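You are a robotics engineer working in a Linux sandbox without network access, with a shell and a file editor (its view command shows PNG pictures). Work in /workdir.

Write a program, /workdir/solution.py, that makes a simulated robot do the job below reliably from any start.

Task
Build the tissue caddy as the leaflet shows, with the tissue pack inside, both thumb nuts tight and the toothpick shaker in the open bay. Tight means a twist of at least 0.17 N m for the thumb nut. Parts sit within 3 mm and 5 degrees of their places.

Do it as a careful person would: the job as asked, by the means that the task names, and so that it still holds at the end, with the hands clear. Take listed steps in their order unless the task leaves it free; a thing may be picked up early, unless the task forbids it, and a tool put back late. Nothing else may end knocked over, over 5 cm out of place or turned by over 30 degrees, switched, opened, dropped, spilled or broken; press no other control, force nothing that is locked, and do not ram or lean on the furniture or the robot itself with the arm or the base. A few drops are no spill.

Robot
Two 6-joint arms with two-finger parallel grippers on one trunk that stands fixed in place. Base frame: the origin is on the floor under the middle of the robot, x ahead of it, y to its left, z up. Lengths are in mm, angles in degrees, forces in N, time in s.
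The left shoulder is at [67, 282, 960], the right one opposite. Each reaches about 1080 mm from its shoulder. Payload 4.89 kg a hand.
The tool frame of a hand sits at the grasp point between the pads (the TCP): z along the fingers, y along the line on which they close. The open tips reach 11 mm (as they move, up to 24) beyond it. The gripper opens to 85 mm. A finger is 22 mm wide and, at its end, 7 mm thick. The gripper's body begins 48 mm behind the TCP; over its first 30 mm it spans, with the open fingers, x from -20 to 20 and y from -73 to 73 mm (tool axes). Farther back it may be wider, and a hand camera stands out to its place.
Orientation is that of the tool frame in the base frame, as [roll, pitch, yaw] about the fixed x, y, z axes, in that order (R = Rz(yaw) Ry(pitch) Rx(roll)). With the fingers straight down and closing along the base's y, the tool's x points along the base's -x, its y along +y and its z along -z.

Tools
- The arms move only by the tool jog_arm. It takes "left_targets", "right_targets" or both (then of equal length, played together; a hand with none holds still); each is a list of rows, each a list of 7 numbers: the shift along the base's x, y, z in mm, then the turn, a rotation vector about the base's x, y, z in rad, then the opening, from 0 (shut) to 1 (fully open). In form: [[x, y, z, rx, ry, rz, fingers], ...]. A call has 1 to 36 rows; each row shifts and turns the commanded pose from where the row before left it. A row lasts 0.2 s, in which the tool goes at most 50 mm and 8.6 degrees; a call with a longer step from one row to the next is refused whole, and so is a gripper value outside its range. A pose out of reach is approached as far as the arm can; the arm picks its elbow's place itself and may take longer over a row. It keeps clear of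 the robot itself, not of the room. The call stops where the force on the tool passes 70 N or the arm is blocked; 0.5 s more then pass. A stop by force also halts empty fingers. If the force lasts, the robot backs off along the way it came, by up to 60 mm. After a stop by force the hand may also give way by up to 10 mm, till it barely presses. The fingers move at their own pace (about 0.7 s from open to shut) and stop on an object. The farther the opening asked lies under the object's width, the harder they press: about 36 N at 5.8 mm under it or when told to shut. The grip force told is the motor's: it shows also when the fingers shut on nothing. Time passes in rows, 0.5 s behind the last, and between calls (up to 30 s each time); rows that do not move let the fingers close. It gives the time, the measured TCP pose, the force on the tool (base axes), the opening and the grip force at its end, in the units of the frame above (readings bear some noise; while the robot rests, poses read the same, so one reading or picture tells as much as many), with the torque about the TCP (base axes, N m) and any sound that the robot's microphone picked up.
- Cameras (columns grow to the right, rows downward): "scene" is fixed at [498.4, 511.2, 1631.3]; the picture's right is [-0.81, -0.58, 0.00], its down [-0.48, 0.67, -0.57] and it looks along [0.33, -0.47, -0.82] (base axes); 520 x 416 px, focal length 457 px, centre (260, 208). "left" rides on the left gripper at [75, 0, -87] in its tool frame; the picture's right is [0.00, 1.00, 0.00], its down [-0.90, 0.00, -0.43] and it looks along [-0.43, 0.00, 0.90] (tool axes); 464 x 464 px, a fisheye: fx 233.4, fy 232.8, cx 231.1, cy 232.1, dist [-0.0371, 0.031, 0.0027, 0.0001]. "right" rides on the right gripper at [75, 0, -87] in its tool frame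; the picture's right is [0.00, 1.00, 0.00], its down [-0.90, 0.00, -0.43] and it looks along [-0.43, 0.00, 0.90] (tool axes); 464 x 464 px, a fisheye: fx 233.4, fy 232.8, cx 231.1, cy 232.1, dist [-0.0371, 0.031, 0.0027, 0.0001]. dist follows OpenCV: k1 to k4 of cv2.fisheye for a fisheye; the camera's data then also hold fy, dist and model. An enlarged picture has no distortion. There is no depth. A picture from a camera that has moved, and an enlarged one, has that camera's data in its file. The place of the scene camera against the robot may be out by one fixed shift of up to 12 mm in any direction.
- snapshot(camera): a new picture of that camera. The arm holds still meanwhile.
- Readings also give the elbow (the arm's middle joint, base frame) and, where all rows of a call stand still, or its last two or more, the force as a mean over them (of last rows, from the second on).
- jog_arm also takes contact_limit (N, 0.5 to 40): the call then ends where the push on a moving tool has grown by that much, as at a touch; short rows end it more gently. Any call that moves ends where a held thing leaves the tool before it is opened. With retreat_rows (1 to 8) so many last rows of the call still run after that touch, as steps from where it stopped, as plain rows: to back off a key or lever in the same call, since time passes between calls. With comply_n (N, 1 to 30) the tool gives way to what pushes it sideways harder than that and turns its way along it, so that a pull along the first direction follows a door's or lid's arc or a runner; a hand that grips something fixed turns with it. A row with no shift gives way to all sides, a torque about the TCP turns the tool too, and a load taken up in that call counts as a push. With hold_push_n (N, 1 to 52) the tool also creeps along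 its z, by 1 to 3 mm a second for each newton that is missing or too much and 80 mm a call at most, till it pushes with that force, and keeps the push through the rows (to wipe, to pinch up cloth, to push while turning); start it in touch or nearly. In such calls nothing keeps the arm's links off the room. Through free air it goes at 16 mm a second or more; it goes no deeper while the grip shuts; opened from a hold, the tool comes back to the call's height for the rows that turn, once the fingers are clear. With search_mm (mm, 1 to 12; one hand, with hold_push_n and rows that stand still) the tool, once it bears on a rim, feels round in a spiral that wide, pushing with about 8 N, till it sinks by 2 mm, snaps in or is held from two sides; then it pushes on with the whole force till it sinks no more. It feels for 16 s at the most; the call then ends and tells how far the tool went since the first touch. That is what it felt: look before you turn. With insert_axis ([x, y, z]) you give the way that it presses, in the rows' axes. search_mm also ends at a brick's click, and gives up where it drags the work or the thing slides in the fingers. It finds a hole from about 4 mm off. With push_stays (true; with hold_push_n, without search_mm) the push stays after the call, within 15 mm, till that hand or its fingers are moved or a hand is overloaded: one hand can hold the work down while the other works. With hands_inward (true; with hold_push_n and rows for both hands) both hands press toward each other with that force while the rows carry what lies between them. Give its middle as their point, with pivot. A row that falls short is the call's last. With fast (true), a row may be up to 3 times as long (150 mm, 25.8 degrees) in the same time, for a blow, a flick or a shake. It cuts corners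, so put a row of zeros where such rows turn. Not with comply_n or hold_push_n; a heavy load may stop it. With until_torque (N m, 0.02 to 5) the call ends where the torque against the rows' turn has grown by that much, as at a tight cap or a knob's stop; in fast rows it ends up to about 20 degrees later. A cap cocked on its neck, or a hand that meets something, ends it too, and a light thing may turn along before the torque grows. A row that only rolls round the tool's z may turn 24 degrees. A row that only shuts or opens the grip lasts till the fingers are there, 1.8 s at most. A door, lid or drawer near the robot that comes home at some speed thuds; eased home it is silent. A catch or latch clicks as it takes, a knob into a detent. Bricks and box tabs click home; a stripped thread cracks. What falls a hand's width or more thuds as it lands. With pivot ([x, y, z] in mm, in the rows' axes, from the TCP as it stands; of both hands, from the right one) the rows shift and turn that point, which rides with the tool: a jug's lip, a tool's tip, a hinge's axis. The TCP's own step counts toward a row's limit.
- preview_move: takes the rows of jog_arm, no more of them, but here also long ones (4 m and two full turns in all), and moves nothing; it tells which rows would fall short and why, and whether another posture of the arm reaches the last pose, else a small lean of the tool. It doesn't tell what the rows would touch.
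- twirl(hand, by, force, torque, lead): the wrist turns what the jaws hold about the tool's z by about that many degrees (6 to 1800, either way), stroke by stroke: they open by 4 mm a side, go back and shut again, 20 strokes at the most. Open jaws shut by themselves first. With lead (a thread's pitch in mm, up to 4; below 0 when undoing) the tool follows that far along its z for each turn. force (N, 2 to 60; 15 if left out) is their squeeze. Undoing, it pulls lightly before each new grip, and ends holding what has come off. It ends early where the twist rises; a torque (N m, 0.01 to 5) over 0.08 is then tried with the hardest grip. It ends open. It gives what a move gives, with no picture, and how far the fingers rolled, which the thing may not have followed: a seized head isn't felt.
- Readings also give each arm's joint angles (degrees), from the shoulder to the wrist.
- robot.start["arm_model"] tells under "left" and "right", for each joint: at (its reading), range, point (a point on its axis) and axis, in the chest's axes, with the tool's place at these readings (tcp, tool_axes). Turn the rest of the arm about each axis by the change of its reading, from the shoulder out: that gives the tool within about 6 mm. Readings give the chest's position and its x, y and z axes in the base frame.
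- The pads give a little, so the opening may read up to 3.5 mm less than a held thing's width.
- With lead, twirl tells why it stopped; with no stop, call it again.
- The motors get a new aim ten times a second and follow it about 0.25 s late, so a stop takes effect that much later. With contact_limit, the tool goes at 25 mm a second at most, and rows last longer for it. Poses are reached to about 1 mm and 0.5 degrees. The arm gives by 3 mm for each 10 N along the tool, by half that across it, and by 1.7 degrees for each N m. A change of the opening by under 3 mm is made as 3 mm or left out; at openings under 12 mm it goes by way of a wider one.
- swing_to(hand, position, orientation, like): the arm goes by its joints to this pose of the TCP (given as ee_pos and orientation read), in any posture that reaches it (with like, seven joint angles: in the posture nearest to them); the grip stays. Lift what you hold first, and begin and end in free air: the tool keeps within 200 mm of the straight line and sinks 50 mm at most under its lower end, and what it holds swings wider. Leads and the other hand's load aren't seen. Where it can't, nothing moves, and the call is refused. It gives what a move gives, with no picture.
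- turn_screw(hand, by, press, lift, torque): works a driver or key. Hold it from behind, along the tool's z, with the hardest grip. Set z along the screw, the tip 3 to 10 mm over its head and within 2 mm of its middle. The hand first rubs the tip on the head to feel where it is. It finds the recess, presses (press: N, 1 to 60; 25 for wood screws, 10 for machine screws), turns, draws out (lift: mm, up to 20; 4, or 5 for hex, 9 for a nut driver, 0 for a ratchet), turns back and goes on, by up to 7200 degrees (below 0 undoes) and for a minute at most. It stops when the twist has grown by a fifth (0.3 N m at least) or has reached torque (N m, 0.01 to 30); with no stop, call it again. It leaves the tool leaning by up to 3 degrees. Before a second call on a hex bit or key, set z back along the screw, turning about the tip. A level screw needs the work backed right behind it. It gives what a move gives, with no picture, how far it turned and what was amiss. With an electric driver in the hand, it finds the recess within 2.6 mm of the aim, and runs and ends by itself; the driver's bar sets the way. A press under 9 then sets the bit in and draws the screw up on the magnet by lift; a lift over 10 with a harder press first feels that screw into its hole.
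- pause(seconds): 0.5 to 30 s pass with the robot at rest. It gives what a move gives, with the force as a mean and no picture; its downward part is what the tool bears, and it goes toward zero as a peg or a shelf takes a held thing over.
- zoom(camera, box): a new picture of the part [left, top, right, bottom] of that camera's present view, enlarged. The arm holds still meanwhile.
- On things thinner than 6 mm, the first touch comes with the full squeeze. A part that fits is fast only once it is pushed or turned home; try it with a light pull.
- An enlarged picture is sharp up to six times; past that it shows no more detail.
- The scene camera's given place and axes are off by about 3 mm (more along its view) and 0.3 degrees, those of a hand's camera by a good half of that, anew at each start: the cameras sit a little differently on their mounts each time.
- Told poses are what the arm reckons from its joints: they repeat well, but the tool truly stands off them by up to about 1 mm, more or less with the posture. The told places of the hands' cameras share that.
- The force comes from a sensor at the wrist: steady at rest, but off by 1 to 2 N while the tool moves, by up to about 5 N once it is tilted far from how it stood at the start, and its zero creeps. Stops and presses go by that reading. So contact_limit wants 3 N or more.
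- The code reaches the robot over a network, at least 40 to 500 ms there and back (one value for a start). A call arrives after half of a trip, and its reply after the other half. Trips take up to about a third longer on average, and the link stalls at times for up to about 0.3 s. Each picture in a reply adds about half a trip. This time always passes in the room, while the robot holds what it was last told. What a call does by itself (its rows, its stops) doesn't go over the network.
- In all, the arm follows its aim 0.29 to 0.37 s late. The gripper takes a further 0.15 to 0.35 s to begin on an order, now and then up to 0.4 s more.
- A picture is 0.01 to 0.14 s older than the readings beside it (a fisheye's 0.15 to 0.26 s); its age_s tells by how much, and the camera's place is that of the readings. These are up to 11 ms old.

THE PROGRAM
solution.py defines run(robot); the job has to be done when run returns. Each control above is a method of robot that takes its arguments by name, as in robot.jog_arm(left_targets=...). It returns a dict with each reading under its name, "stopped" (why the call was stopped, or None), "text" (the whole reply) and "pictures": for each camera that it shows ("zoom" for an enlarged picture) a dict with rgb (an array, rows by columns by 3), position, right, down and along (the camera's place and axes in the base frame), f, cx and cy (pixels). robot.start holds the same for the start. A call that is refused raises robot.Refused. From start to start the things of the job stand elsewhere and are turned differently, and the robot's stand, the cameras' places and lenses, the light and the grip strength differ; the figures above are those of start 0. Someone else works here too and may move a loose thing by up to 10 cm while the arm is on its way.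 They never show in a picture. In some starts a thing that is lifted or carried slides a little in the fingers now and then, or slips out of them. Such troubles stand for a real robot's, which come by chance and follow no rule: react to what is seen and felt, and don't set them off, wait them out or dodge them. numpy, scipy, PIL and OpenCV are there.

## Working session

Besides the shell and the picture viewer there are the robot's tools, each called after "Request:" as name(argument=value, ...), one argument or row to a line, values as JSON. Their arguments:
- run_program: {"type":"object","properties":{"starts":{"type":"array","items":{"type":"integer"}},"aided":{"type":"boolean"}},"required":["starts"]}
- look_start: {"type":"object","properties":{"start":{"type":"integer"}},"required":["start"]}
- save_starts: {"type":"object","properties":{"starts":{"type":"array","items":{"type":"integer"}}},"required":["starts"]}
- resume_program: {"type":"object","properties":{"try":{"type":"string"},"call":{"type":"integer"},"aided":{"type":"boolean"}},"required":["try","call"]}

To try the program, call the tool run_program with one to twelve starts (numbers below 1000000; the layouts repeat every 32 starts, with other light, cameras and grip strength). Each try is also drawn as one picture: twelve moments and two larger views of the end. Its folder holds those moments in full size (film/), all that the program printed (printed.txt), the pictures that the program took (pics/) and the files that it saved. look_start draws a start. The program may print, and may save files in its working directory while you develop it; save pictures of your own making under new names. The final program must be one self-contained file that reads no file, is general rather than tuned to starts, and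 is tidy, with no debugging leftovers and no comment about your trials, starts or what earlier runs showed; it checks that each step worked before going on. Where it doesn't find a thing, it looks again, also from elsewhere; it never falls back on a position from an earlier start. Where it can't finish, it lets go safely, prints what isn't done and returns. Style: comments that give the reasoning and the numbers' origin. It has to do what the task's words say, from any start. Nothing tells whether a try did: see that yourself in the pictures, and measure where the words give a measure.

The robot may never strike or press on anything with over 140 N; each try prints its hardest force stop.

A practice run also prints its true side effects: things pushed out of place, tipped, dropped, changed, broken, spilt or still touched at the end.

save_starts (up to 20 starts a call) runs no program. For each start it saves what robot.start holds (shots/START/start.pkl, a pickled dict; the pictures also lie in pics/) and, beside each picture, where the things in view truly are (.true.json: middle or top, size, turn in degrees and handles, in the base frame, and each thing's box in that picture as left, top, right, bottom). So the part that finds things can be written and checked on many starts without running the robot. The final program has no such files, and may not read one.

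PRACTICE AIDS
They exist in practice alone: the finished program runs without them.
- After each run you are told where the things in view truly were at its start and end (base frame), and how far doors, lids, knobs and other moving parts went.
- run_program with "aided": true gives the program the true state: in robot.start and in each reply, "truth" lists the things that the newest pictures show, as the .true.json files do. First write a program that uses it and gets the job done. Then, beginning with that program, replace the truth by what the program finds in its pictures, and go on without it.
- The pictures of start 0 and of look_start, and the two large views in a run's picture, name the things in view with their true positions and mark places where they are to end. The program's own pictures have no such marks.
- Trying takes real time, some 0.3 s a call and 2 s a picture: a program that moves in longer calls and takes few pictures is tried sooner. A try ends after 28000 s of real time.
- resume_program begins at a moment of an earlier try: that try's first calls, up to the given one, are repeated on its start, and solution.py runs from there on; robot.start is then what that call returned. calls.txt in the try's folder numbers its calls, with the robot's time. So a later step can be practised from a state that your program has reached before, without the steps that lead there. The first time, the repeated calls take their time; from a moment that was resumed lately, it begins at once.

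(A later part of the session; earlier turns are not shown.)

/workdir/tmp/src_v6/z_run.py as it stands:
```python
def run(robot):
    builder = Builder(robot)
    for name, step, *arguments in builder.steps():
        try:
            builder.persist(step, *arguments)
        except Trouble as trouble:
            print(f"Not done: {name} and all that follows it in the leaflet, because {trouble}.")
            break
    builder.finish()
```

```bash
cd /workdir && cat src/e_bench.py
```

```text
# --------------------------------------------------------------------------------------------
# The things on the table, and keeping track of them
# --------------------------------------------------------------------------------------------

ONE_WAY, HALF_TURN, FULL_TURN = range(1), range(0, 180, 6), range(0, 360, 6)


def over_table(shape, pose):
    return pose[2, 3] + shape.span(pose[2, :3])[0] - TABLE


def on_table(pose):
    return place(*pose[:2, 3], TABLE, yaw_of(pose))


def laid(shape, pose, up, spot):
    """The pose, turned till the shape's direction up is upright and moved to a spot on the table."""
    pose = aligning(pose[:3, :3] @ up, Z) @ pose
    return shift(*(spot[:2] - carry(pose, shape.middle)[:2]), -over_table(shape, pose)) @ pose


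@dataclasses.dataclass(eq=False)
class Thing:
    """A thing, how it is handled, and where it is: free, or on a carrier (a hand or a thing)."""

    name: str
    shape: Shape
    yaws: range = ONE_WAY  # the turns that a search tries; just one for a round thing
    levels: tuple = (0,)  # how high over the table its underside may rest
    falls: tuple = ()  # the turn vectors that lay it down, in the ways that it can lie
    grips: list = ()  # where the fingertips may end, each with the hand's yaw
    width: float = 0.0  # between the pads
    opening: float = 0.0  # of the jaws that come for it
    release: float = 0.0  # the opening that lets it go in the caddy, where room is short
    play: tuple = (10, 1, 10, 0.02, 10, 0.02)  # in the pads it can slide and swing, but only in their plane
    limits: tuple = (1, 1, 2, 1, 1, 1)  # how exactly it is lined up: a third of its clearance or so
    short_of: float = 0.0  # how far above its seat it is let go
    slack: float = 3.0  # how far from its seat it may seem to be: more if its outline is vague
    top: Shape = None  # what shows of it in its seat, where that isn't its shape
    body: Shape = None  # what shows of it when it may have fallen, likewise
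    carrier: object = None
    local: np.ndarray = None  # its pose on the carrier; None till it is found
    origin: np.ndarray = None  # where it was last picked up
    seat: np.ndarray = None  # where on the frame it is bound for
    watched_from: tuple = ()  # the hand poses from which it was measured over that seat
    misses: int = 0  # how often it has been tried beside that measure

    @property
    def pose(self):
        return self.local if self.carrier is None else self.carrier.pose @ self.local

    @property
    def middle(self):
        return carry(self.pose, self.shape.middle)

    @property
    def round(self):
        return self.yaws == ONE_WAY

    @property
    def up(self):
        """Which of its own directions points up, in the rest that is nearest to its pose."""
        up = self.pose[2, :3]
        if self.round and abs(up[2]) < 0.9:
            return up
        axis = np.abs(up).argmax()
        return np.eye(3)[axis] * np.sign(up[axis])

    @property
    def fallen(self):
        return self.up[2] < 1

    def points(self):
        return carry(self.pose, self.shape.corners)

    def rests(self, level, fallen=True):
        """Its poses at rest over x = y = 0, each with the turns about the vertical to try."""
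        ways = [(np.zeros(3), self.yaws)]
        ways += [(fall, ONE_WAY if self.round and 180 in fall else FULL_TURN) for fall in self.falls if fallen]
        return [(shift(z=level) @ laid(self.shape, turn(fall), turn(fall)[2, :3], np.zeros(2)), yaws)
                for fall, yaws in ways]

    def put_at(self, pose, carrier=None):
        self.carrier, self.local = carrier, pose if carrier is None else inv(carrier.pose) @ pose

    def seen_at(self, pose):
        """Takes over a fitted pose, less the small errors in height and tilt of a thing at rest."""
        self.put_at(pose, self.carrier)
        if self.carrier is None and angle_between(pose[2, :3], self.up) < 2:
            for level in self.levels:
                if abs(over_table(self.shape, pose) - level) < 3:
                    self.local = shift(z=level) @ laid(self.shape, pose, self.up, self.middle)


def both_ways(point):
    """A grip with the camera on either side."""
    return [(point, 0), (point, 180)]


def all_ways(height):
    return [((0, 0, height), yaw) for yaw in range(0, 360, 15)]


def new_panel(kind):
    """A panel that is gripped by its faces, at the middle of its top edge."""
    # Neighbours in the rack stand 27 mm apart, which leaves room for jaws opened to 19 mm. Beside
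    # the pack there is no room for a finger to open, so a long panel is let go with the tips 5 mm
    # above the pack and slides the last 14 mm alone. The grooves leave 0.7 mm across and 1.3 mm along.
    depth, short_of = (20, 14) if kind == "long" else (25, 0)
    yaw_limit = min(0.28, math.degrees(0.36 / PANEL_LENGTHS[kind]))
    return Thing(f"{kind} panel", PANELS[kind], HALF_TURN, falls=(X * 90,),
                 grips=both_ways((0, 0, PANEL_HEIGHT - depth)), width=5, opening=19, release=14,
                 play=(10, 0.3, 10, 0.02, 10, 0.1), limits=(0.3, 0.18, 1, 0.22, 0.3, yaw_limit), short_of=short_of)


class Bench:
    """The two arms and what they know of the table."""

    def __init__(self, robot):
        self.link = Link(robot)
        self.arms = [Arm(self.link, "left"), Arm(self.link, "right")]
        posts = [((x, y, RIM - 26), yaw) for x in POST_XS for y in (-POST_Y, POST_Y) for yaw in range(0, 360, 90)]
        self.frame = Thing("frame", FRAME, FULL_TURN, (2,), grips=posts, width=16, opening=36)
        self.rack = Thing("rack", FULL_RACK, range(-90, 90, 6))
        # The lid is wider than the jaws open: one finger goes into its slot. Only on its stand is
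        # there room for the fingertips to reach past it.
        strips = [grip for y in (32, -32) for z in (-8, 1.6) for grip in both_ways((0, y, z))]
        self.lid = Thing("lid", LID, HALF_TURN, (LID_REST, 0), grips=strips, width=36, opening=52, release=46,
                         play=(10, 1, 4, 1, 6, 0.3), limits=(0.4, 0.4, 1, 0.4, 0.4, 0.25), slack=5)
        self.pack = Thing("tissue pack", PACK, HALF_TURN, falls=(X * 90, Y * 90), grips=both_ways((0, 0, 22)),
                          width=56, opening=74, release=66, limits=(0.6, 0.6, 1, 0.6, 0.6, 1), slack=6)
        self.shaker = Thing("shaker", SHAKER, falls=(Y * 89,), grips=all_ways(56) + all_ways(70), width=40,
                            opening=56, release=47, limits=(0.5, 0.5, 1, 0.4, 0.4, 5), slack=6, top=SHAKER_CAP)
        # A nut may land on the table, the frame's base, the pack or the lid.
        self.nuts = [Thing("thumb nut", NUT, levels=(0, FLOOR, FLOOR + PACK_HEIGHT, RIM + LID_THICKNESS),
                           falls=(Y * 44, Y * 84, Y * 180), grips=all_ways(2), width=23, opening=38, release=33,
                           limits=(0.3, 0.3, 1, 0.4, 0.4, 5), body=NUT_BODY) for _ in STUDS]
        self.leaflet, self.stand = Thing("leaflet", LEAFLET), Thing("lid's stand", LID_STAND)
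        self.panels, self.edge = [], None
        self.doubted = set()  # the things to look for after a mishap

    def things(self):
        return [self.frame, self.rack, self.lid, self.pack, self.shaker, *self.nuts,
                *self.panels, self.leaflet, self.stand]

    def solids(self, *skipped):
        return [(thing.shape, thing.pose) for thing in self.things()
                if thing.local is not None and thing not in skipped]

    def carried(self, carrier):
        return [thing for thing in self.things() if thing.carrier is carrier]

    def other(self, arm):
        return self.arms[arm is self.arms[0]]

    def nearer_arm(self, point):
        return max(self.arms, key=lambda arm: arm.side * point[1])

    def viewer(self, point):
        """The empty hand that is best placed to look at a point, with the other out of its way."""
        arm = self.nearer_arm(point)
        arm = self.other(arm) if self.carried(arm) else arm
        self.park(self.other(arm))
        return arm

    def photograph(self, arm, points, margin=8):
        return arm.photograph(points, [self.other(arm).solid()], margin)

    def travel(self, arm, goal, rest=1):
        """Goes to a pose by way of a height at which hand and load clear every thing."""
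        start, loads = arm.pose, self.carried(arm)
        below = np.concatenate([gripper(arm.width).corners] + [
            carry(shift(z=SLIDE) @ load.local, load.shape.corners) for load in loads])
        hang = max(-(below @ pose[2, :3]).min() for pose in (start, goal))
        tops = [carry(pose, shape.corners)[:, 2].max() for shape, pose in self.solids(self.leaflet, *loads)
                if over_table(shape, pose) < 60]
        height = max([TABLE + FLOOR + SHAKER_HEIGHT] + tops) + (5 if loads else 12) + hang
        vias = [shift(z=height - pose[2, 3]) @ pose for pose in (start, goal) if pose[2, 3] < height - 1]
        # A thing that can roll would go a long way if it fell at speed.
        arm.expect(arm.move(*vias, goal, speed=24 if any(load.round for load in loads) else 42, rest=rest))

    def park(self, arm):
        """Out of the other arm's way: short of the table, unless there is a load that could drop."""
        goal = hand_pose((self.edge + 110, arm.side * 420, 980) if self.carried(arm) else (520, arm.side * 400, 1000))
        if distance(arm.pose, goal) > 5:
            self.travel(arm, goal, rest=0)

    def view(self, arm, pose, points):
        """A picture of some points from an empty hand, taken as near to a pose as it gets."""
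        if arm.pose[2, 3] > TABLE + 170:  # lower down, opening fingers could touch something
            arm.opening = 85
        self.travel(arm, arm.drawn_in(pose), rest=2)
        return self.photograph(arm, points)

    def overview(self, attempt):
        """A picture of each half of the table; later attempts look from other places."""
        x, y, lean = ((755, 210, 7), (690, 110, 18), (800, 330, 5), (800, 110, 0))[attempt]
        return [self.view(self.viewer((x, side * y)), hand_pose((x, side * y, 1110), 0, -Y * lean),
                          [(i, side * j, TABLE) for i in (570, 1060) for j in (-90, 510)]) for side in (1, -1)]

    def look_around(self, point, reach):
        """Pictures from two sides of all that lies within some reach of a point on the table."""
        arm, point = self.viewer(point), np.r_[point[:2], TABLE + 30]
        corners = [point + (i, j, 0) for i in (-reach, reach) for j in (-reach, reach)]
        bearing = arm.posture(hand_pose(point))[2]
        return [self.view(arm, view_pose(point, bearing + 180 + side, 62, 200 + reach / 2), corners)
                for side in (-55, 55)]

    def search(self, thing, pictures, fallen=True):
        """Looks for a thing at rest, away from where the others are known to be."""
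        contents, shape = self.carried(thing), fallen and thing.body or thing.shape
        others = self.solids(thing, self.stand, *contents)
        if contents:
            shape = Shape(shape.pieces + [Piece(carry(part.local, piece.corners)) for part in contents
                                          for piece in part.shape.pieces])
        rests = [rest for level in thing.levels[:None if fallen else 1] for rest in thing.rests(level, fallen)]
        for fit in locate(shape, rests, pictures, others, ((self.edge + 4, 1120), (-570, 570))):
            gap = clearance(thing.shape, fit.pose, others)
            if gap > -6 and (gap < 3 or over_table(thing.shape, fit.pose) < thing.levels[0] + 4):  # it can't float
                thing.carrier = None
                thing.seen_at(fit.pose)
                return True
        return False

    def survey(self):
        """Finds the table's edge and every thing on it."""
        for attempt in range(4):
            pictures = self.overview(attempt)
            self.edge = self.edge or table_edge(pictures)
            for thing in (self.frame, self.lid, self.rack, self.leaflet, self.pack, self.shaker, *self.nuts):
                if thing is self.leaflet:  # its drawings of the small parts must not be taken for them
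                    thing.put_at(find_leaflet(pictures, self.solids(thing)))
                elif thing.local is None:
                    self.search(thing, pictures, fallen=False)
            if self.lid.local is not None:
                self.stand.put_at(self.lid.pose @ shift(z=-LID_REST))
            missing = [thing.name for thing in self.things() if thing.local is None and thing is not self.leaflet]
            if not missing:
                return
        raise Trouble("not found: " + ", ".join(missing))

    def read_rack(self):
        """Finds which panel stands in which slot."""
        arm = self.viewer(self.rack.middle)
        azimuth = 180 + (yaw_of(self.rack.pose) + 90) % 180 - 90
        pictures = [self.view(arm, view_pose(carry(self.rack.pose, (0, y, 40)), azimuth, 72, 270),
                              carry(self.rack.pose, FULL_RACK.corners * [1.7, 1, 1])) for y in (-55, 55)]
        kinds, slots, fit = sort_panels(self.rack.pose, pictures)
        if fit.share < 0.7:  # a panel of the wrong kind leaves its ends without edges
            self.doubted.add(self.rack)
            raise Trouble("the panels in the rack can't be made out")
        self.rack.put_at(on_table(fit.pose))  # two views from above tell heights poorly
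        self.rack.shape, self.panels = RACK, [new_panel(kind) for kind in kinds]
        for panel, slot in zip(self.panels, slots):
            panel.put_at(self.rack.pose @ slot, self.rack)

    def calibrate(self):
        """Finds each camera's true seat on its hand from four views of the frame."""
        for arm in self.arms[::-1]:
            self.park(self.other(arm))
            middle = carry(self.frame.pose, (0, 0, 30))
            bearing = arm.posture(hand_pose(middle))[2]
            pictures = [self.view(arm, view_pose(middle, bearing + 180 + side, 70, span), self.frame.points())
                        for side, span in ((-90, 210), (0, 210), (0, 380), (90, 210))]
            # From afar the frame looks much the same from either end; here its middle posts tell.
            guess = best_fit(FRAME, either_way(self.frame.pose), ON_TABLE, pictures, self.solids(self.frame), (14, 5))
            fit = Fit(FRAME, on_table(guess.pose), (30, 30, 0.3, 0.1, 0.1, 30))
            error = (2, 2, 3, 0.2, 0.2, 0.2)  # the told seat is out by about this much
            mount = fit_outlines([fit], pictures, self.solids(self.frame), shaky=pictures, shake=error)
            if fit.share < 0.7:
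                raise Trouble("the frame can't be measured")
            arm.mount = arm.mount @ mount
            self.frame.seen_at(fit.pose)

    def look_at(self, thing, arm, shape=None, loose=ON_TABLE, widths=(24, 12, 5, 2)):
        """Fits a resting thing to one close picture; gives False if it isn't where it was."""
        picture = self.photograph(arm, thing.points(), margin=14)
        shape = shape or (thing.fallen and thing.body) or thing.shape
        fit = best_fit(shape, [thing.pose], loose, [picture], self.solids(thing), widths)
        if fit.share < 0.45 or fit.count < 10:
            return False
        if thing.round and abs(thing.up[2]) == 1:  # it has no turn of its own
            fit.pose[:3, :3] = thing.pose[:3, :3]
        thing.seen_at(fit.pose)
        return True

    def recognise(self, thing, pictures):
        """Tries where a thing was last, where it was taken from and where it was bound for."""
        guesses = [(thing.body or thing.shape, pose) for pose in (thing.pose, thing.origin) if pose is not None]
        if thing.seat is not None:
            guesses.append((thing.top or thing.shape, self.frame.pose @ thing.seat))
        fits = []
        # A free pose always fits a little better, so a thing counts as level unless that is plainly wrong.
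        for loose, trust in [(ON_TABLE, 1.0)] + [(ANY_WAY, 0.6)] * (thing not in (self.frame, self.rack)):
            for shape, guess in guesses:
                fit = best_fit(shape, [guess], loose, pictures, self.solids(thing), (14, 7, 3, 2))
                if fit.share > 0.5 and fit.count >= 20:
                    fits.append((fit.count * fit.share * trust, fit.pose))
        if fits:
            pose = max(fits, key=lambda pair: pair[0])[1]
            if distance(pose, thing.pose) > 8:
                thing.carrier = None
            thing.seen_at(pose)
            if thing.fallen and clearance(thing.shape, pose, self.solids(thing)) > 4:  # nothing props it up
                thing.put_at(laid(thing.shape, pose, thing.up, thing.middle))
        return bool(fits)

    def hidden_share(self, thing, pose, *more):
        """How much of a thing can't be made out from the camera of a hand at this pose."""
        eye, points = carry(pose, CAMERA_ON_HAND[:3, 3]), carry(thing.pose, thing.shape.skin)
        return obscured(eye, points, self.solids(thing) + list(more), thing.shape.colour).mean()

    def close_views(self, thing):
        """Three close pictures of a thing, from sides as far apart as reach and sight allow."""
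        arm, options, pictures = self.viewer(thing.middle), [], []
        for azimuth in range(0, 360, 30):
            for elevation in (55, 75):
                pose = arm.drawn_in(view_pose(thing.middle, azimuth, elevation, 290))
                if arm.reaches(pose, 2) and clearance(gripper(85), pose, self.solids()) > 20:
                    cost = 2 * self.hidden_share(thing, pose) + elevation / 100
                    options.append((cost, unit(carry(pose, CAMERA_ON_HAND[:3, 3]) - thing.middle), pose))
        for _ in range(3 if options else 0):
            _, side, pose = min(options, key=lambda option: option[0])
            options = [(cost + 3 * max(0, side @ other - 0.5), other, at) for cost, other, at in options]
            pictures.append(self.view(arm, pose, thing.points()))
        return pictures

    def examine(self, thing):
        """Tells from close pictures how a round thing has come to rest."""
        shape, pictures, fits = thing.body or thing.shape, self.close_views(thing), []
        level = min(thing.levels, key=lambda level: abs(level - over_table(shape, thing.pose)))
        coloured = (shape.edges[:, 0].min(0) + shape.edges[:, 0].max(0)) / 2  # this much has been found
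        for rest, yaws in thing.rests(level):
            for yaw in range(0, 360, 360 if yaws == ONE_WAY else 45):
                guess = turn(Z * (math.degrees(math.atan2(*thing.pose[1::-1, 2])) + yaw)) @ rest
                guess = shift(*(carry(thing.pose, coloured) - carry(guess, coloured))[:2]) @ guess
                fit = best_fit(shape, [guess], ON_TABLE, pictures, self.solids(thing), (20, 10, 5, 3))
                if fit.share > 0.35 and right_way_round(shape, fit.pose, pictures):
                    fits.append(fit)
        if fits:
            thing.seen_at(max(fits, key=lambda fit: fit.count * fit.share).pose)
        return bool(fits)

    def find_again(self, thing):
        """Looks for a thing that may have been moved or have fallen: nearby, then everywhere."""
        reach = 110 + thing.shape.size / 2  # somebody may move a thing by up to 100 mm
        for attempt in range(5):
            pictures = self.overview(attempt - 1) if attempt else self.look_around(thing.middle, reach)
            for find in (self.search,) if attempt else (self.recognise, self.search):
                if find(thing, pictures) and (not thing.round or self.near_seat(thing) or self.examine(thing)):
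                    if thing is self.pack and not right_way_round(PACK, thing.pose, pictures):
                        thing.put_at(thing.pose @ shift(z=PACK_HEIGHT) @ turn(X * 180))
                    return
        raise Trouble(f"the {thing.name} is lost")

    def near_seat(self, thing):
        """Within 10 mm, a nut is on its stud and the shaker in its bay: there is no room beside them."""
        return thing.seat is not None and distance(thing.pose, self.frame.pose @ thing.seat) < 10
```

```bash
cd /workdir && cat src/f_handling.py
```

```text
# --------------------------------------------------------------------------------------------
# Picking things up, setting them down and sliding the frame
# --------------------------------------------------------------------------------------------

LEANS = (0, -10, 10, -20, 20, -30, 30, -38, 38)  # a leaning hand reaches farther than an upright one
DROP = 3.0  # a thing that is tipped over is let go this high over its new rest


@dataclasses.dataclass(eq=False)
class Grasp:
    """A way to hold a thing."""

    pose: np.ndarray  # the tool's, on the thing
    width: float  # between the pads
    opening: float  # of the jaws that come for it
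    cost: float


def usual_grasps(thing, leans=LEANS):
    """Grasps from over a thing's top, leaned about the closing line with the pads no lower for it.

    Best are an upright hand and a deep grip."""
    return [Grasp(hand_pose(np.add(point, Z * 11 * abs(math.sin(math.radians(lean)))), yaw) @ turn(Y * lean)
                  @ shift(z=-tip_reach(thing.width)), thing.width, thing.opening, abs(lean) + point[2] / 2)
            for point, yaw in thing.grips for lean in leans]


def pinches(thing, ups, closing, leans):
    """Grasps across a fallen thing that keep the pads' corners off the table, with either of ups up."""
    width, grasps = np.ptp(thing.shape.span(closing)), []
    for lean in leans * int(width < 75):
        approach = -carry(turn(closing * lean), ups[0])
        # The tips go a little past the middle, or as far as leaves 10 mm before the gripper's body.
        depth = min(8, thing.shape.span(approach)[0] - thing.shape.middle @ approach + tip_reach(width) + 38)
        tips = thing.shape.middle + depth * approach + Z * 2 * (thing.shape is NUT)
        # So that even a nut is held well enough, it may drop the last 3 mm into its new rest.
        for up, gap in zip(ups, (1.6, 1.6 - DROP)):
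            corner = tips @ up - 11 * np.linalg.norm(np.cross(approach, up))
            tips = tips + up * max(0, thing.shape.span(up)[0] + gap - corner)
        for across in (closing, -closing):
            pose = shift(*(tips - tip_reach(width) * approach))
            pose[:3, :3] = np.column_stack([np.cross(across, approach), across, approach])
            grasps.append(Grasp(pose, width, min(width + 16, 85), abs(lean)))
    return grasps


def level_directions(thing):
    """The directions that are level in a fallen thing's rest, and square to its sides."""
    if thing.round:
        return [heading(yaw) for yaw in range(0, 360, 30)] if thing.up[2] == -1 else [unit(np.cross(thing.up, Z))]
    return [axis for axis in (X, Y, Z) if not axis @ thing.up]


def carrying_grasps(thing):
    """Grasps to move a thing just as it lies."""
    if thing.fallen:
        grasps = [grasp for closing in level_directions(thing)
                  for grasp in pinches(thing, [thing.up], closing, LEANS)]
    else:
        grasps = usual_grasps(thing)
    # With the pads a little to one side, the hand also gets at a nut that lies against something.
    return grasps + [Grasp(grasp.pose @ shift(x=side), grasp.width, grasp.opening, grasp.cost + 40)
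                     for grasp in grasps for side in (-5, 5) if thing.shape is NUT]


def next_ups(thing):
    """The ways up that lead a fallen thing toward upright, each by a quarter turn at the most."""
    if thing.up[2] > -0.9 and np.ptp(thing.shape.span(unit(np.cross(thing.up, Z)))) < 75:
        return [Z]
    return level_directions(thing) if thing.round else [X, -X]


def passing_grasps(panel):
    """Grasps by the edges of a flat panel that leave the middle of its top edge to the other hand."""
    ways = [(X, Z * -17)] + [(Z, X * x) for x in (52, -52) if abs(x) < panel.shape.span(X)[1]]
    return [dataclasses.replace(grasp, pose=shift(*aside) @ grasp.pose) for closing, aside in ways
            for grasp in pinches(panel, [panel.up], closing, (0,)) if grasp.pose[:3, 0] @ aside > 0]


def squared(thing, arm):
    """A gripped thing's pose once the pads have turned its sides flat against them."""
    closing, pivot = arm.pose[:3, 1], carry(arm.pose, Z * 14)
    side = closing @ thing.pose[:3, :3] * [1, 1, 0] if thing.round else arm.grasp.pose[:3, 1]
    side = thing.pose[:3, :3] @ side
    return shift(*pivot) @ aligning(side, closing) @ shift(*-pivot) @ thing.pose


def laid_at(thing, spot):
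    """Poses for a thing on a spot: turned much as it is now, or any way if it has fallen."""
    yaws = range(0, 360, 30) if thing.fallen and thing.up[2] > -1 else (0, -30, 30)
    return [laid(thing.shape, turn(Z * yaw) @ thing.pose, thing.up, spot) for yaw in yaws]


def footprint(points):
    """Points round the outline of a thing's shadow on the table, 12 mm apart at the most."""
    ring = cv2.approxPolyDP(cv2.convexHull(np.float32(points[:, :2])), 1.0, True)[:, 0]
    return np.concatenate([np.linspace(a, b, math.ceil(np.linalg.norm(b - a) / 12), endpoint=False)
                           for a, b in zip(ring, np.roll(ring, 1, 0))])


def cheapest_ways(tolls, home):
    """The cost from one cell of a grid to each other, and a function that gives the cells on the way."""
    cells, links = np.arange(tolls.size).reshape(tolls.shape), []
    for step in np.ndindex(3, 3, 3):
        here = cells[1:-1, 1:-1, 1:-1].ravel()
        there = np.roll(cells, np.subtract(step, 1), (0, 1, 2))[1:-1, 1:-1, 1:-1].ravel()
        free = np.isfinite(tolls.flat[there]) & (here != there)
        links.append((tolls.flat[there[free]] * math.dist(step, (1, 1, 1)), here[free], there[free]))
    prices, heres, theres = map(np.concatenate, zip(*links))
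    costs, before = dijkstra(csr_matrix((prices, (heres, theres)), (tolls.size,) * 2), indices=home,
                             return_predecessors=True)

    def way_to(cell):
        return [cell] if cell == home else way_to(before[cell]) + [cell]

    return costs.reshape(tolls.shape), way_to


class Handler(Bench):
    """Moves things about."""

    def room_for_hand(self, pose, opening, *skipped):
        """The hand's gap to the things; below 0 also where it comes within 1.5 mm of the table."""
        hand = gripper(opening)
        if over_table(hand, pose) < 1.5 or over_table(hand, pose @ shift(z=-15)) < 10:
            return -1.0
        return clearance(hand, pose, self.solids(*skipped))

    def choose_grasp(self, thing, grasps, goals, release=None, ignored=None, start=None, arms=None):
        """The best (arm, grasp, goal) that works where the thing is and at one of its goals, or None.

        A goal is a list of the poses that the thing passes through."""
        start, options = thing.pose if start is None else start, []
        for arm in arms or self.arms:
            for grasp in grasps:
                here = start @ grasp.pose
                if not (arm.reaches(here, 12) and arm.reaches(shift(z=70) @ here)):
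                    continue
                for goal in goals:
                    poses = [pose @ grasp.pose for pose in goal]
                    if arm.reaches(poses[-1]) and all(arm.reaches(shift(z=70) @ pose) for pose in poses):
                        rolls = [arm.posture(pose)[1] for pose in [here] + poses]
                        if np.abs(np.diff(rolls[1:])).max(initial=0) < 90:
                            # An easy wrist and the nearer arm are better.
                            cost = grasp.cost + np.abs(rolls).max() / 15 - arm.side * here[1, 3] / 25
                            options.append((cost, arm, grasp, goal))
        best, least = None, np.inf
        for cost, arm, grasp, goal in sorted(options, key=lambda option: option[0]):
            if cost >= least:
                break
            stages = [(start, grasp.opening), (goal[-1], release or grasp.opening)]
            stages += [(pose, grasp.width) for pose in goal[:-1:2]]
            room, contents = 30, self.carried(thing)
            if thing is self.frame:
                own = [(thing.shape, np.eye(4))] + [(part.shape, part.local) for part in contents]
                room = 4 + clearance(gripper(grasp.opening), grasp.pose, own)
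            for pose, opening in stages:
                if room > 1:
                    room = min(room, self.room_for_hand(pose @ grasp.pose, opening, thing, ignored, *contents))
            cost += 3 * max(0, 10 - room)
            if room > 1 and cost < least:
                best, least = (arm, grasp, goal), cost
        return best

    def grip(self, thing, choose):
        """Closes a hand on a thing where choose() says; gives (arm, goal), or None without a grasp."""
        for attempt in range(4):
            choice = choose()
            if not choice:
                return None
            arm, grasp, goal = choice
            self.doubted.add(thing)
            self.park(self.other(arm))
            before, arm.grasp, arm.opening = thing.pose, grasp, grasp.opening
            self.travel(arm, before @ grasp.pose @ shift(z=-100))
            if not self.look_at(thing, arm) and self.hidden_share(thing, arm.pose) < 0.6:
                self.doubted.add(thing.carrier)
                raise Trouble(f"the {thing.name} isn't where it was")
            if distance(before, thing.pose) > 10 or angle_between(before[:3, 0], thing.pose[:3, 0]) > 6:
                continue
            pose = thing.pose @ grasp.pose
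            arm.expect(arm.move(pose @ shift(z=-45), rest=1))
            if not arm.move(pose, speed=5, contact_limit=5):
                arm.set_opening(grasp.width - 7)  # which gives the full squeeze
                # The jaws have centred it, and somebody may have moved it as they came.
                face = NUT_FACE if thing in self.nuts else None
                if arm.holds() and (thing.fallen or self.look_at(thing, arm, face, ON_LEVEL) or attempt > 1):
                    if distance(thing.pose @ grasp.pose, arm.pose) < 6:
                        thing.origin, thing.seat = thing.pose, None
                        thing.put_at(thing.pose if thing is self.frame else squared(thing, arm), arm)
                        return arm, goal
            arm.set_opening(grasp.opening)
            arm.move(arm.pose @ shift(z=-100))
        raise Trouble(f"the {thing.name} can't be gripped")

    def lift(self, arm):
        """Slowly and straight up, so that the thing takes nothing along."""
        arm.expect(arm.move(shift(z=24) @ arm.pose, speed=8))

    def release(self, arm, thing, opening, carrier=None):
        thing.put_at(thing.pose, carrier)
        arm.set_opening(opening)
        arm.expect(arm.move(shift(z=30) @ arm.pose, speed=15))

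    def lower(self, arm, depth, limit=4, pace=3):
        """Goes straight down till something is touched; gives how far the tool went."""
        height, count = arm.pose[2, 3], math.ceil(depth / pace)
        arm.jog([np.r_[0, 0, -depth / count, 0, 0, 0]] * count, contact_limit=limit)
        if self.carried(arm) and not arm.holds():
            raise Trouble(f"the {arm.name} hand lost what it held")
        return height - arm.pose[2, 3]

    def free_spots(self, thing, keep_clear=()):
        """Places on the table where a thing has room around it and both hands can't miss it."""
        solids = self.solids(thing) + list(keep_clear)
        others = np.concatenate([carry(pose, shape.skin)[:, :2] for shape, pose in solids])
        radius, spots = np.linalg.norm((thing.points() - thing.middle)[:, :2], axis=1).max(), []
        for spot in table_grid((self.edge + radius + 25, 860), (-480, 481), TABLE, 20).reshape(-1, 3):
            room = np.linalg.norm(others - spot[:2], axis=1).min() - radius
            inside = any(shape.gap(pose, spot + Z * 14) < 0 for shape, pose in solids)
            if room > 25 and not inside and max(arm.posture(hand_pose(spot + Z * 100))[0] for arm in self.arms) > 40:
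                spots.append((np.linalg.norm(spot[:2] - thing.pose[:2, 3]) + 8 * max(0, 60 - room), spot))
        return [spot for _, spot in sorted(spots, key=lambda pair: pair[0])]

    def set_down(self, arm, thing, goal):
        """Lowers a held thing that is near its goal onto the table, and sees where it has come to rest."""
        arm.expect(arm.move(shift(z=SLIDE + 4) @ goal @ inv(thing.local), speed=20))
        self.lower(arm, SLIDE + 7)
        self.release(arm, thing, arm.grasp.opening)
        thing.put_at(goal)
        arm.expect(arm.move(arm.drawn_in(arm.pose @ shift(z=-60))))
        self.find_again(thing)

    def carry_to(self, arm, thing, goal):
        """Takes a held thing to its goal: straight where the way is free, else over the other things."""
        self.park(self.other(arm))
        end = shift(z=SLIDE + 4) @ goal @ inv(thing.local)
        if not all(clearance(thing.shape, pose @ thing.local, self.solids(thing)) > 12
                   and self.room_for_hand(pose, arm.width, thing) > 12 for pose in arm.between(arm.pose, end, 15, 8)):
            self.travel(arm, end)
        self.set_down(arm, thing, goal)

    def put_away(self, arm, thing):
        """Frees a hand: what it holds goes to the nearest free place that it can get to."""
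        for spot in self.free_spots(thing):
            for goal in laid_at(thing, spot):
                pose = shift(z=DROP) @ goal @ inv(thing.local)
                if (arm.reaches(pose) and arm.reaches(shift(z=70) @ pose)
                        and self.room_for_hand(pose, arm.grasp.opening, thing) > 5):
                    return self.carry_to(arm, thing, goal)
        raise Trouble(f"there is no place to put the {thing.name} down")

    def set_aside(self, thing, keep_clear=(), suits=lambda pose: True):
        """Moves a thing to a free, handy place on the table."""
        def choose():
            grasps = [grasp for grasp in carrying_grasps(thing)
                      if self.room_for_hand(thing.pose @ grasp.pose, grasp.opening, thing) > 1
                      and any(arm.reaches(thing.pose @ grasp.pose, 12) for arm in self.arms)]
            choices = (self.choose_grasp(thing, grasps, [[goal] for goal in laid_at(thing, spot) if suits(goal)])
                       for spot in self.free_spots(thing, keep_clear)[::3])
            return next(filter(None, choices), None)

        held = self.grip(thing, choose)
        if not held:
            raise Trouble(f"there is no way to move the {thing.name}")
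        arm, (goal,) = held
        self.lift(arm)
        self.carry_to(arm, thing, goal)

    def choose_tipping(self, thing, start):
        """An (arm, grasp, goal) that tips a fallen thing over on the spot, one rest nearer to upright.

        The hand takes it leaning one way and lets go leaning the other way. It can lean by 53
        degrees with its camera on top, and by 37 with the camera underneath."""
        for up in next_ups(thing) * int(over_table(thing.shape, start) < 1):
            angle, closing = angle_between(thing.up, up), unit(np.cross(thing.up, up))
            grasps = pinches(thing, [thing.up, up], closing, (0.41 * angle, 0.59 * angle))
            goal = shift(z=DROP) @ laid(thing.shape, start, up, carry(start, thing.shape.middle))
            if choice := self.choose_grasp(thing, grasps, [[goal]], start=start):
                return choice
        return None

    def stand_up(self, thing):
        """Tips a fallen thing till it is upright, first moving it if it has no room for that."""
        for _ in range(6):
            if not thing.fallen:
                return
            if held := self.grip(thing, lambda: self.choose_tipping(thing, thing.pose)):
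                arm, (goal,) = held
                self.lift(arm)
                self.set_down(arm, thing, shift(z=-DROP) @ goal)
            else:
                self.set_aside(thing, suits=lambda pose: self.choose_tipping(thing, pose))
        raise Trouble(f"the {thing.name} can't be set upright")

    def plan_passing(self, panel, goals):
        """Ways to hand a flat panel over: (giver, its grasp, the panel's pose, the taker's choice).

        The hands meet over a free place, each leaning by 45 degrees toward the other."""
        plans, spots = [], sorted(self.free_spots(panel), key=lambda spot: abs(spot[1]))[:40:4]
        for giver in self.arms:
            top, face = unit(Z - Y * giver.side), unit(Z + Y * giver.side) * panel.up[1]
            turned = np.eye(4)
            turned[:3, :3] = np.column_stack([np.cross(face, top), face, top])
            for pinch in passing_grasps(panel):
                hand = [(gripper(pinch.opening), pinch.pose)]
                grasps = [grasp for grasp in usual_grasps(panel) if clearance(gripper(30), grasp.pose, hand) > 5]
                for meeting in (shift(*spot + Z * 200) @ turned for spot in spots):
                    if giver.reaches(meeting @ pinch.pose, 30) and (choice := self.choose_grasp(
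                            panel, grasps, goals, panel.release, start=meeting, arms=[self.other(giver)])):
                        plans.append((giver, pinch, meeting, choice))
                        break
        return plans

    def hand_over(self, panel, goals):
        """Gets a flat panel into a grasp that suits one of its goals; gives (arm, goal) like grip.

        One hand can take it by its edges only, which is too weak a hold to turn it upright."""
        def choose(start):
            choices = (self.choose_grasp(panel, [pinch], [[meeting]], start=start, arms=[giver])
                       for giver, pinch, meeting, _ in plans)
            return next(filter(None, choices), None)

        for _ in range(3):
            plans = self.plan_passing(panel, goals)
            if held := self.grip(panel, lambda: choose(panel.pose)):
                break
            self.set_aside(panel, suits=choose)
        else:
            raise Trouble(f"the {panel.name} can't be handed over")
        giver, (meeting,) = held
        taker, taker.grasp, goal = next(plan[3] for plan in plans if plan[2] is meeting)
        self.lift(giver)
        self.travel(giver, meeting @ inv(panel.local))
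        pose, taker.opening = panel.pose @ taker.grasp.pose, 30
        self.travel(taker, pose @ shift(z=-70))
        if not taker.move(pose, speed=5, contact_limit=5):
            taker.set_opening(0)
            if taker.holds():
                panel.put_at(taker.pose @ inv(taker.grasp.pose), taker)
        holder, empty = panel.carrier, self.other(panel.carrier)
        empty.set_opening(empty.grasp.opening)
        empty.expect(empty.move(empty.pose @ shift(z=-90), speed=15))
        self.park(empty)
        self.travel(holder, hand_pose(holder.pose[:3, 3], yaw_and_lean(holder.pose)[0]))
        if holder is giver:
            raise Trouble(f"the {panel.name} wasn't taken over")
        return taker, goal

    def awkwardness(self, places, spare=16):
        """How far a hand must lean to work on a frame at these (x, y, yaw); inf beyond 20 degrees.

        The arm on the rack's side must reach the panels' seats, and the other one the rest."""
        first, worst = self.nearer_arm(self.rack.middle), 0
        seats = [(first, seat, True) for seats in PANEL_SEATS.values() for seat in seats]
        seats += [(self.other(first), seat, True) for seat in (PACK_SEAT, SHAKER_SEAT)]
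        seats += [(self.other(first), shift(*at), False) for at in STUDS]
        turns = np.exp(1j * np.radians(places[..., 2]))
        for arm, seat, may_lean in seats:
            out = places[..., 0] + 1j * places[..., 1] + turns * complex(*seat[:2, 3]) - complex(*arm.base[:2])
            lack = np.abs(out) + spare - arm.upright_reach(TABLE + 170)  # a hand hovers that high
            gain = arm.hand * np.abs((out / np.abs(out) / turns / complex(*seat[:2, 0])).real) * may_lean
            worst = np.maximum(worst, np.degrees(lack / (gain + 1e-6)))
        return np.where(worst <= 20, worst, np.inf)

    def plan_slide(self):
        """The easiest way for the frame to a place where it can be worked on.

        Gives its poses on the way and the loose things that stand in that way."""
        start, loose = self.frame.pose, [self.pack, self.shaker, *self.nuts]
        steps = np.stack(np.meshgrid(np.arange(-40, 6), np.arange(-22, 23), np.arange(-12, 13), indexing="ij"), -1)
        places = steps * (10, 10, 8) + level_place(start)
        home = np.flatnonzero(~steps.any(-1))[0]
        middles, turns = places[..., 0] + 1j * places[..., 1], np.exp(1j * np.radians(places[..., 2]))
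        overhang = self.edge + 119 * np.abs(turns.real) + 54 * np.abs(turns.imag) - middles.real
        tolls, cramped, gaps = np.where(overhang > 20, np.inf, 1.0), 0, {}
        for thing in self.things():
            if self.frame not in (thing, thing.carrier) and thing.local is not None:
                gap = np.full(middles.shape, np.inf)
                for point in footprint(thing.points()):
                    local = (complex(*point) - middles) / turns
                    gap = np.minimum(gap, np.hypot(np.maximum(np.abs(local.real) - 119, 0),
                                                   np.maximum(np.abs(local.imag) - 54, 0)))
                # 14 mm covers the errors of the survey and the frame's give in the jaws.
                gaps[thing] = gap - min(14, max(gap.flat[home] - 1, 0.1))
                tolls += np.where(gaps[thing] < 0, 2.5 if thing in loose else np.inf, np.maximum(0, 2 - gap / 15))
                cramped += np.where(gaps[thing] < 0, 3, np.maximum(0, 40 - gap) / 8)
        costs, way_to = cheapest_ways(tolls, home)
        costs += cramped + np.abs(steps[..., 2]) / 2 + 12 * np.sqrt(self.awkwardness(places))
        costs += np.where(overhang > -5, np.inf, np.maximum(0, overhang + 20) / 4)
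        if np.isinf(costs.min()):
            raise Trouble("there is no way to bring the frame within reach")
        way = way_to(costs.argmin())
        poses = [place(x, y, TABLE, yaw) for x, y, yaw in places.reshape(-1, 3)[way]]
        return poses, [thing for thing in loose if thing in gaps and gaps[thing].flat[way].min() < 0]

    def bring_frame(self):
        """Slides the frame to where the hands reach all its seats from above.

        It is held by a post, or by a panel once those are in. Lifted so, it would swing down in
        the pads, so it stays on the table."""
        def choose():
            poses, blocking = self.plan_slide()
            grasps = usual_grasps(self.frame) + [
                dataclasses.replace(grasp, pose=panel.local @ grasp.pose)
                for panel in self.panels if panel.carrier is self.frame for grasp in usual_grasps(panel)]
            for count in range(len(poses), 3 * (len(poses) > 3), -3):  # a part of the way is a gain, too
                if choice := not blocking and self.choose_grasp(self.frame, grasps, [poses[:count]]):
                    return choice
            return None

        enough = 0
        for _ in range(10):
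            if self.awkwardness(level_place(self.frame.pose), 11) <= enough:  # a slide ends within 5 mm of its aim
                return
            poses, blocking = self.plan_slide()
            enough = self.awkwardness(level_place(poses[-1])) + 3
            if blocking:
                self.set_aside(blocking[0], [(FRAME, pose) for pose in poses])
            elif len(poses) < 2:
                return
            elif held := self.grip(self.frame, choose):
                arm, way = held
                arm.glide([pose @ inv(self.frame.local) for pose in way[1:]])
                self.release(arm, self.frame, arm.grasp.opening)
                self.find_again(self.frame)
        raise Trouble("the frame can't be brought within reach")
```

```bash
cd /workdir && cat src/g_build.py src/z_run.py
```

```text
# --------------------------------------------------------------------------------------------
# The leaflet's steps
# --------------------------------------------------------------------------------------------

# Where a part that misses its way in is tried next: one clearance along the tool's x and y.
NEAR_MISSES = ((1.3, 0), (0, 0.8), (0, -0.8), (-1.3, 0))
NUT_RUN = 5.0  # a nut that the thread has just taken stands this high over the lid


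class Builder(Handler):
    """Puts the caddy together."""

    def pick(self, thing, seats, leans=LEANS):
        """Lifts a thing in a grasp that suits one of the seats, unless a hand holds it already."""
        def goals():
            return [[self.frame.pose @ shift(z=thing.short_of) @ seat] for seat in seats]

        def choose(ignored=None, start=None):
            return self.choose_grasp(thing, usual_grasps(thing, leans), goals(), thing.release, ignored, start)

        for _ in range(4):
            if thing.carrier in self.arms:
                return thing.carrier
            if thing in self.panels and thing.fallen:
                held = self.hand_over(thing, goals())
            else:
                self.stand_up(thing)
                held = self.grip(thing, choose)
            if held:
                arm, (goal,) = held
                thing.seat = min(seats, key=lambda seat: np.abs(self.frame.pose @ seat - goal)[:3, :3].sum())
                self.lift(arm)
                continue
            # The frame is too far off, something stands in the hand's way, or the thing needs a handier place.
            if not any(arm.reaches(shift(z=70) @ goal @ grasp.pose)
                       for arm in self.arms for (goal,) in goals() for grasp in usual_grasps(thing, leans)):
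                self.bring_frame()
                continue
            for other in (*self.nuts, self.shaker, self.pack):
                if other is not thing and other.carrier is None and (choice := choose(other)):
                    _, grasp, (goal,) = choice
                    hands = [(gripper(thing.opening), pose @ grasp.pose) for pose in (thing.pose, goal)]
                    self.set_aside(other, keep_clear=hands)
                    break
            else:
                self.set_aside(thing, suits=lambda pose: choose(start=pose))
        raise Trouble(f"no grasp of the {thing.name} suits its place")

    def watch(self, arm, thing):
        """A pose from which the other hand's camera sees a held thing and the frame from the side."""
        watcher, target, options = self.other(arm), thing.pose[:3, 3], []
        for azimuth in watcher.side * np.arange(47.5, 174, 12.5):  # on its own side, away from the other arm
            for elevation in (32, 45, 56):
                pose = view_pose(target - Z * 15, azimuth, elevation, 320)
                if watcher.reaches(pose) and clearance(gripper(85), pose, [arm.solid()] + self.solids(), 50) > 40:
                    # The holder's camera looks along the thing, so this one should look across.
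                    askew = abs(abs(wrap(2 * (azimuth - yaw_and_lean(arm.pose)[0]))) / 2 - 70)
                    cost = 100 * self.hidden_share(thing, pose, arm.solid()) + askew + elevation / 3
                    # A view that has led to a miss would lead to it again.
                    cost += 40 * sum(distance(pose, used) < 100 for used in thing.watched_from)
                    options.append((cost + distance(watcher.pose, pose) / 30, pose))
        if not options:
            raise Trouble(f"the {thing.name} can't be watched")
        thing.watched_from += (min(options, key=lambda option: option[0])[1],)
        return thing.watched_from[-1]

    def measure(self, arm, thing):
        """Fits a held thing and the frame under it to a picture from each hand.

        Seen together in one picture, their relative pose is free of the arms' own errors."""
        near = carry(self.frame.pose, self.frame.shape.skin)
        near = np.r_[thing.points(), near[np.linalg.norm(near[:, :2] - thing.middle[:2], axis=1) < 125]]
        side = self.view(self.other(arm), self.watch(arm, thing), near)
        pictures, others = [self.photograph(arm, near), side], self.solids(thing, self.frame)
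        self.park(self.other(arm))
        pads, slid = arm.pose @ shift(z=14), [shift(z=-slide) @ thing.pose for slide in np.linspace(0, SLIDE, 4)]
        part = best_fit(thing.shape, slid, thing.play, pictures, self.solids(thing), (14, 6, 3), pads)
        frame = Fit(self.frame.shape, self.frame.pose, (10, 10, 0.7, 0.1, 0.1, 5))
        apart = (1.5, 1.5, 1.5, 0.1, 0.1, 0.1)  # the two arms disagree by about this much
        fit_outlines([frame, part], pictures, others, (16, 8, 4, 2), shaky=[side], shake=apart)
        if frame.share < 0.5 or part.share < 0.4:
            raise Trouble(f"the {thing.name} can't be made out over the frame")
        self.frame.seen_at(frame.pose)
        thing.put_at(self.frame.pose @ inv(frame.pose) @ part.pose, arm)

    def over_seat(self, thing, height, offset=(0, 0)):
        """The hand's pose that holds a thing so high over its seat."""
        return self.frame.pose @ thing.seat @ shift(z=height) @ inv(thing.local) @ shift(*offset)

    def feel_in(self, arm, thing, height):
        """Lines a thing up at a height over its seat and lowers it; gives how far it stops short."""
        way, offset, lacks = height - thing.short_of, (0, 0), []
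        for _ in range(len(NEAR_MISSES) + 1):
            arm.expect(arm.move(self.over_seat(thing, height, offset), speed=15, rest=2))
            arm.settle(self.over_seat(thing, height, offset), thing.limits, thing.local[:3, 3])
            # It meets the studs' tips after 8 mm and the posts' tops after 25. A touch there has to
            # be gentle, or it would swing in the pads.
            lack = way - self.lower(arm, 32, pace=1.2)
            if way - lack > 30.5:
                lack -= self.lower(arm, lack + (0 if thing.short_of else 7))
            lacks.append(lack)
            if lack < 14 or 2 < abs(lack - lacks[0]) < 12:  # it is in, or has shifted in the pads
                break
            offset, thing.misses = NEAR_MISSES[thing.misses % len(NEAR_MISSES)], thing.misses + 1
        return lack

    def put_in(self, arm, thing):
        """Measures a held thing over its seat, lowers it and lets go once it is down."""
        height = STUD_TIP + 8 - thing.seat[2, 3]
        hover = self.over_seat(thing, height + SLIDE - 4)  # it clears the studs however far it has slid
        if thing is self.lid:  # right over the frame, it would hide the frame from the camera
            across = unit((thing.middle - arm.pose[:3, 3]) @ arm.pose[:3, 1] * hover[:3, 1])
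            hover = shift(*(70 * across)) @ hover
        self.park(self.other(arm))
        self.travel(arm, arm.drawn_in(hover), rest=2)
        self.measure(arm, thing)
        if not arm.reaches(self.over_seat(thing, height), 1):
            self.put_away(arm, thing)
            raise Trouble(f"the seat of the {thing.name} is out of reach")
        if abs(self.feel_in(arm, thing, height)) > 5:
            raise Trouble(f"the {thing.name} doesn't go home")
        # Had somebody moved the frame meanwhile, the thing would now stand beside its seat.
        before = self.frame.pose
        if thing is not self.lid and not (self.look_at(self.frame, arm, None, ON_LEVEL, (8, 4, 2))
                                          and distance(before, self.frame.pose) < 4):
            raise Trouble("the frame has moved")
        self.frame.put_at(before)
        self.release(arm, thing, thing.release, self.frame)
        thing.put_at(self.frame.pose @ thing.seat, self.frame)
        if thing.short_of:
            self.press_home(arm, thing)
        arm.expect(arm.move(arm.drawn_in(shift(z=70) @ arm.pose), rest=2))
        if not self.look_at(thing, arm, thing.top, ON_LEVEL, (8, 4, 2)):
            raise Trouble(f"the {thing.name} isn't seen in its place")

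    def press_home(self, arm, panel):
        """Presses on a panel with the shut fingertips; where they come to rest tells its height."""
        arm.set_opening(0)
        above = over_table(gripper(0), arm.pose) - FLOOR - PANEL_HEIGHT
        above -= self.lower(arm, above + 7, limit=6)
        arm.expect(arm.move(shift(z=20) @ arm.pose, speed=15))
        arm.set_opening(panel.opening)
        if abs(above) > 4:
            raise Trouble(f"the {panel.name} isn't down")

    def sits(self, thing, seats):
        """Whether a thing was last seen in one of its seats."""
        if thing.carrier in self.arms:
            return False
        for seat in seats:
            error = inv(self.frame.pose @ seat) @ thing.pose
            off = carry(error, thing.shape.middle) - thing.shape.middle
            turned = angle_between(error[:3, 2], Z) if thing.round else np.linalg.norm(steps_of(error)[3:])
            if np.linalg.norm(off[:2]) < thing.slack and abs(off[2]) < thing.slack and turned < 5:
                thing.put_at(self.frame.pose @ seat, self.frame)
                return True
        return False

    def fit(self, thing, seats):
        if not self.sits(thing, seats):
            self.put_in(self.pick(thing, seats), thing)
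        if not self.sits(thing, seats):
            raise Trouble(f"the {thing.name} doesn't sit in its place")
        if thing is self.lid:  # from now on it is seen as a part of the frame
            self.frame.shape, self.lid.local, self.lid.carrier = CLOSED_FRAME, None, None

    def start_nut(self, arm, nut):
        """Sets a nut on its stud and turns it till the thread has taken it."""
        # A right-hand thread wants a clockwise turn, so the wrist begins near its other end.
        hover = self.over_seat(nut, 28)
        yaw = yaw_and_lean(hover)[0] + arm.posture(hover)[1] + 140
        self.park(self.other(arm))
        self.travel(arm, hand_pose(hover[:3, 3], yaw), rest=2)
        seat = self.frame.pose @ nut.seat
        picture = self.photograph(arm, carry(seat, STUD.corners), 20)
        guesses = [shift(i, j) @ seat for i in (-4, 0, 4) for j in (-4, 0, 4)]
        stud = best_fit(STUD, guesses, (5, 5, 0.1, 0.01, 0.01, 0.01), [picture], [(NUT, nut.pose)], (14, 6, 2))
        if stud.share < 0.5 or stud.count < 12:
            raise Trouble("the stud can't be made out")
        self.frame.put_at(shift(*(stud.pose - seat)[:2, 3]) @ self.frame.pose)
        goal = hand_pose((stud.pose + arm.pose - nut.pose)[:3, 3] + Z * 20, yaw)
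        arm.expect(arm.move(goal, rest=2))
        arm.settle(goal, nut.limits, nut.local[:3, 3])
        free, held = arm.force[2], nut.local
        self.lower(arm, 17, limit=3, pace=2)
        # From here on it must not be lifted unless it proves loose: the caddy would come along.
        nut.put_at(self.frame.pose @ shift(z=NUT_RUN) @ nut.seat, self.frame)
        arm.expect(arm.jog([np.radians([0, 0, 0, 0, 0, -8])] * 34, hold_push_n=3))
        # On the thread, a short pull meets the weight of the caddy's corner, which is 4 N.
        arm.expect(arm.jog([np.r_[0, 0, 1.2, 0, 0, 0]] * 4 + [np.zeros(6)] * 4))
        if free - arm.force[2] < 1.8:
            nut.carrier, nut.local = arm, held
            raise Trouble("the thread doesn't take the thumb nut")
        arm.expect(arm.jog([np.r_[0, 0, -3.6, 0, 0, 0], np.zeros(6)]))
        self.release(arm, nut, nut.opening, self.frame)

    def tighten(self, nut):
        """Runs a nut down its thread, 1 mm a turn, and twists it well past the task's 0.17 N m."""
        seat = self.frame.pose @ nut.seat
        arm = min(self.arms, key=lambda arm: (arm.posture(hand_pose(nut.middle))[0] < 8, distance(arm.pose, seat)))
        self.park(self.other(arm))
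        arm.opening, yaw = nut.opening, arm.posture(hand_pose(nut.middle))[2]
        self.travel(arm, hand_pose(nut.middle + Z * 45, yaw), rest=2)
        left = np.clip(nut.pose[2, 3] - seat[2, 3], 0, NUT_RUN)
        if not (self.look_at(nut, arm, None, ON_LEVEL) and self.near_seat(nut)):
            raise Trouble("the thumb nut isn't seen on its stud")
        axis = nut.pose[:2, 3]
        for _ in range(7):
            # The pads cover the nut's whole rim, and stay 3 mm clear of the lid as it comes down.
            arm.set_opening(nut.release)
            arm.expect(arm.move(hand_pose((*axis, seat[2, 3] + max(left + 2.5, 3.5) + tip_reach(nut.width)), yaw),
                                speed=8, rest=1))
            reply = self.link.call("twirl", hand=arm.name, by=1500, lead=1.0, torque=0.23)
            arm.opening, why, yaw = arm.width, reply["stopped"] or "", yaw_and_lean(arm.pose)[0]
            left = max(0, left - reply["fingers rolled"] / 360)
            nut.put_at(shift(z=left) @ seat, self.frame)
            slipped_at = re.search(r"about ([\d.]+) N m", why)
            if "torque asked for" in why or slipped_at and float(slipped_at[1]) >= 0.18:
                return self.release(arm, nut, nut.release, self.frame)
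            if "nothing" in why:
                raise Trouble("the thumb nut came off its stud")
        raise Trouble("the thumb nut doesn't get tight")

    def fit_nut(self, nut, stud):
        seats = any_way(shift(*stud, RIM + LID_THICKNESS))
        if nut.carrier in self.arms or not self.near_seat(nut):
            self.start_nut(self.pick(nut, seats, leans=(0,)), nut)
        self.tighten(nut)

    def get_clear(self, arm):
        """Lets go of all but a thing that is safely held, and raises the hand."""
        for thing in self.carried(arm):
            if thing is self.frame or not arm.holds():
                thing.put_at(thing.pose)
        if not self.carried(arm) and arm.opening < arm.width - 1:
            arm.set_opening(arm.width + 9)
        if arm.pose[2, 3] < TABLE + 190:
            arm.expect(arm.move(arm.drawn_in(shift(z=TABLE + 190 - arm.pose[2, 3]) @ arm.pose), speed=12))

    def empty_hand(self, arm):
        for thing in self.carried(arm):
            self.put_away(arm, thing)

    def recover(self, start_afresh):
        """After a mishap: gets the hands clear, and looks for whatever may be out of place."""
        for arm in self.arms:
            self.get_clear(arm)
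        for thing in self.things():
            if thing.local is not None and thing.carrier not in self.arms and thing in {self.frame, *self.doubted}:
                self.find_again(thing)
        for arm in self.arms:
            if start_afresh or any(thing.seat is None for thing in self.carried(arm)):
                self.empty_hand(arm)

    def persist(self, step, *arguments):
        """Does a step, and tries again after any mishap."""
        self.doubted.clear()
        for attempt in range(7):
            try:
                if attempt:
                    self.recover(start_afresh=attempt % 3 == 0)
                return step(*arguments)
            except (Trouble, ValueError, cv2.error) as trouble:  # the last two come from pictures of nothing
                reason = trouble
        raise Trouble(reason)

    def steps(self):
        """The job as (what it gets done, function, arguments), in the leaflet's order."""
        yield "finding the parts", self.survey
        yield "checking the cameras", self.calibrate
        yield "finding the panels", self.read_rack
        yield "bringing the frame within reach", self.bring_frame
        yield "measuring the frame", self.calibrate  # again, in the postures that the work will take
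        for kind in ("cross", "pack", "long", "short"):
            if kind == "pack":
                yield "the tissue pack", self.fit, self.pack, either_way(PACK_SEAT)
            for panel, seat in zip([p for p in self.panels if p.name.startswith(kind)], PANEL_SEATS.get(kind, ())):
                yield f"the {kind} panels", self.fit, panel, either_way(seat)
        yield "the lid", self.fit, self.lid, either_way(LID_SEAT)
        for nut, stud in zip(self.nuts, STUDS):
            yield "the thumb nuts", self.fit_nut, nut, stud
        yield "the shaker", self.fit, self.shaker, any_way(SHAKER_SEAT)

    def finish(self):
        """Leaves the hands empty and clear, whether the job is done or not."""
        for arm in self.arms:
            for step in (self.get_clear, self.empty_hand, self.park):
                try:
                    step(arm)
                except Trouble as trouble:
                    print(f"Not done: clearing the {arm.name} hand, because {trouble}.")


def run(robot):
    """Does the steps in their order, and stops at the first that can't be done."""
    builder = Builder(robot)
    for name, step, *arguments in builder.steps():
        try:
            builder.persist(step, *arguments)
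        except Trouble as trouble:
            print(f"Not done: {name} and all that follows it in the leaflet, because {trouble}.")
            break
    builder.finish()
```

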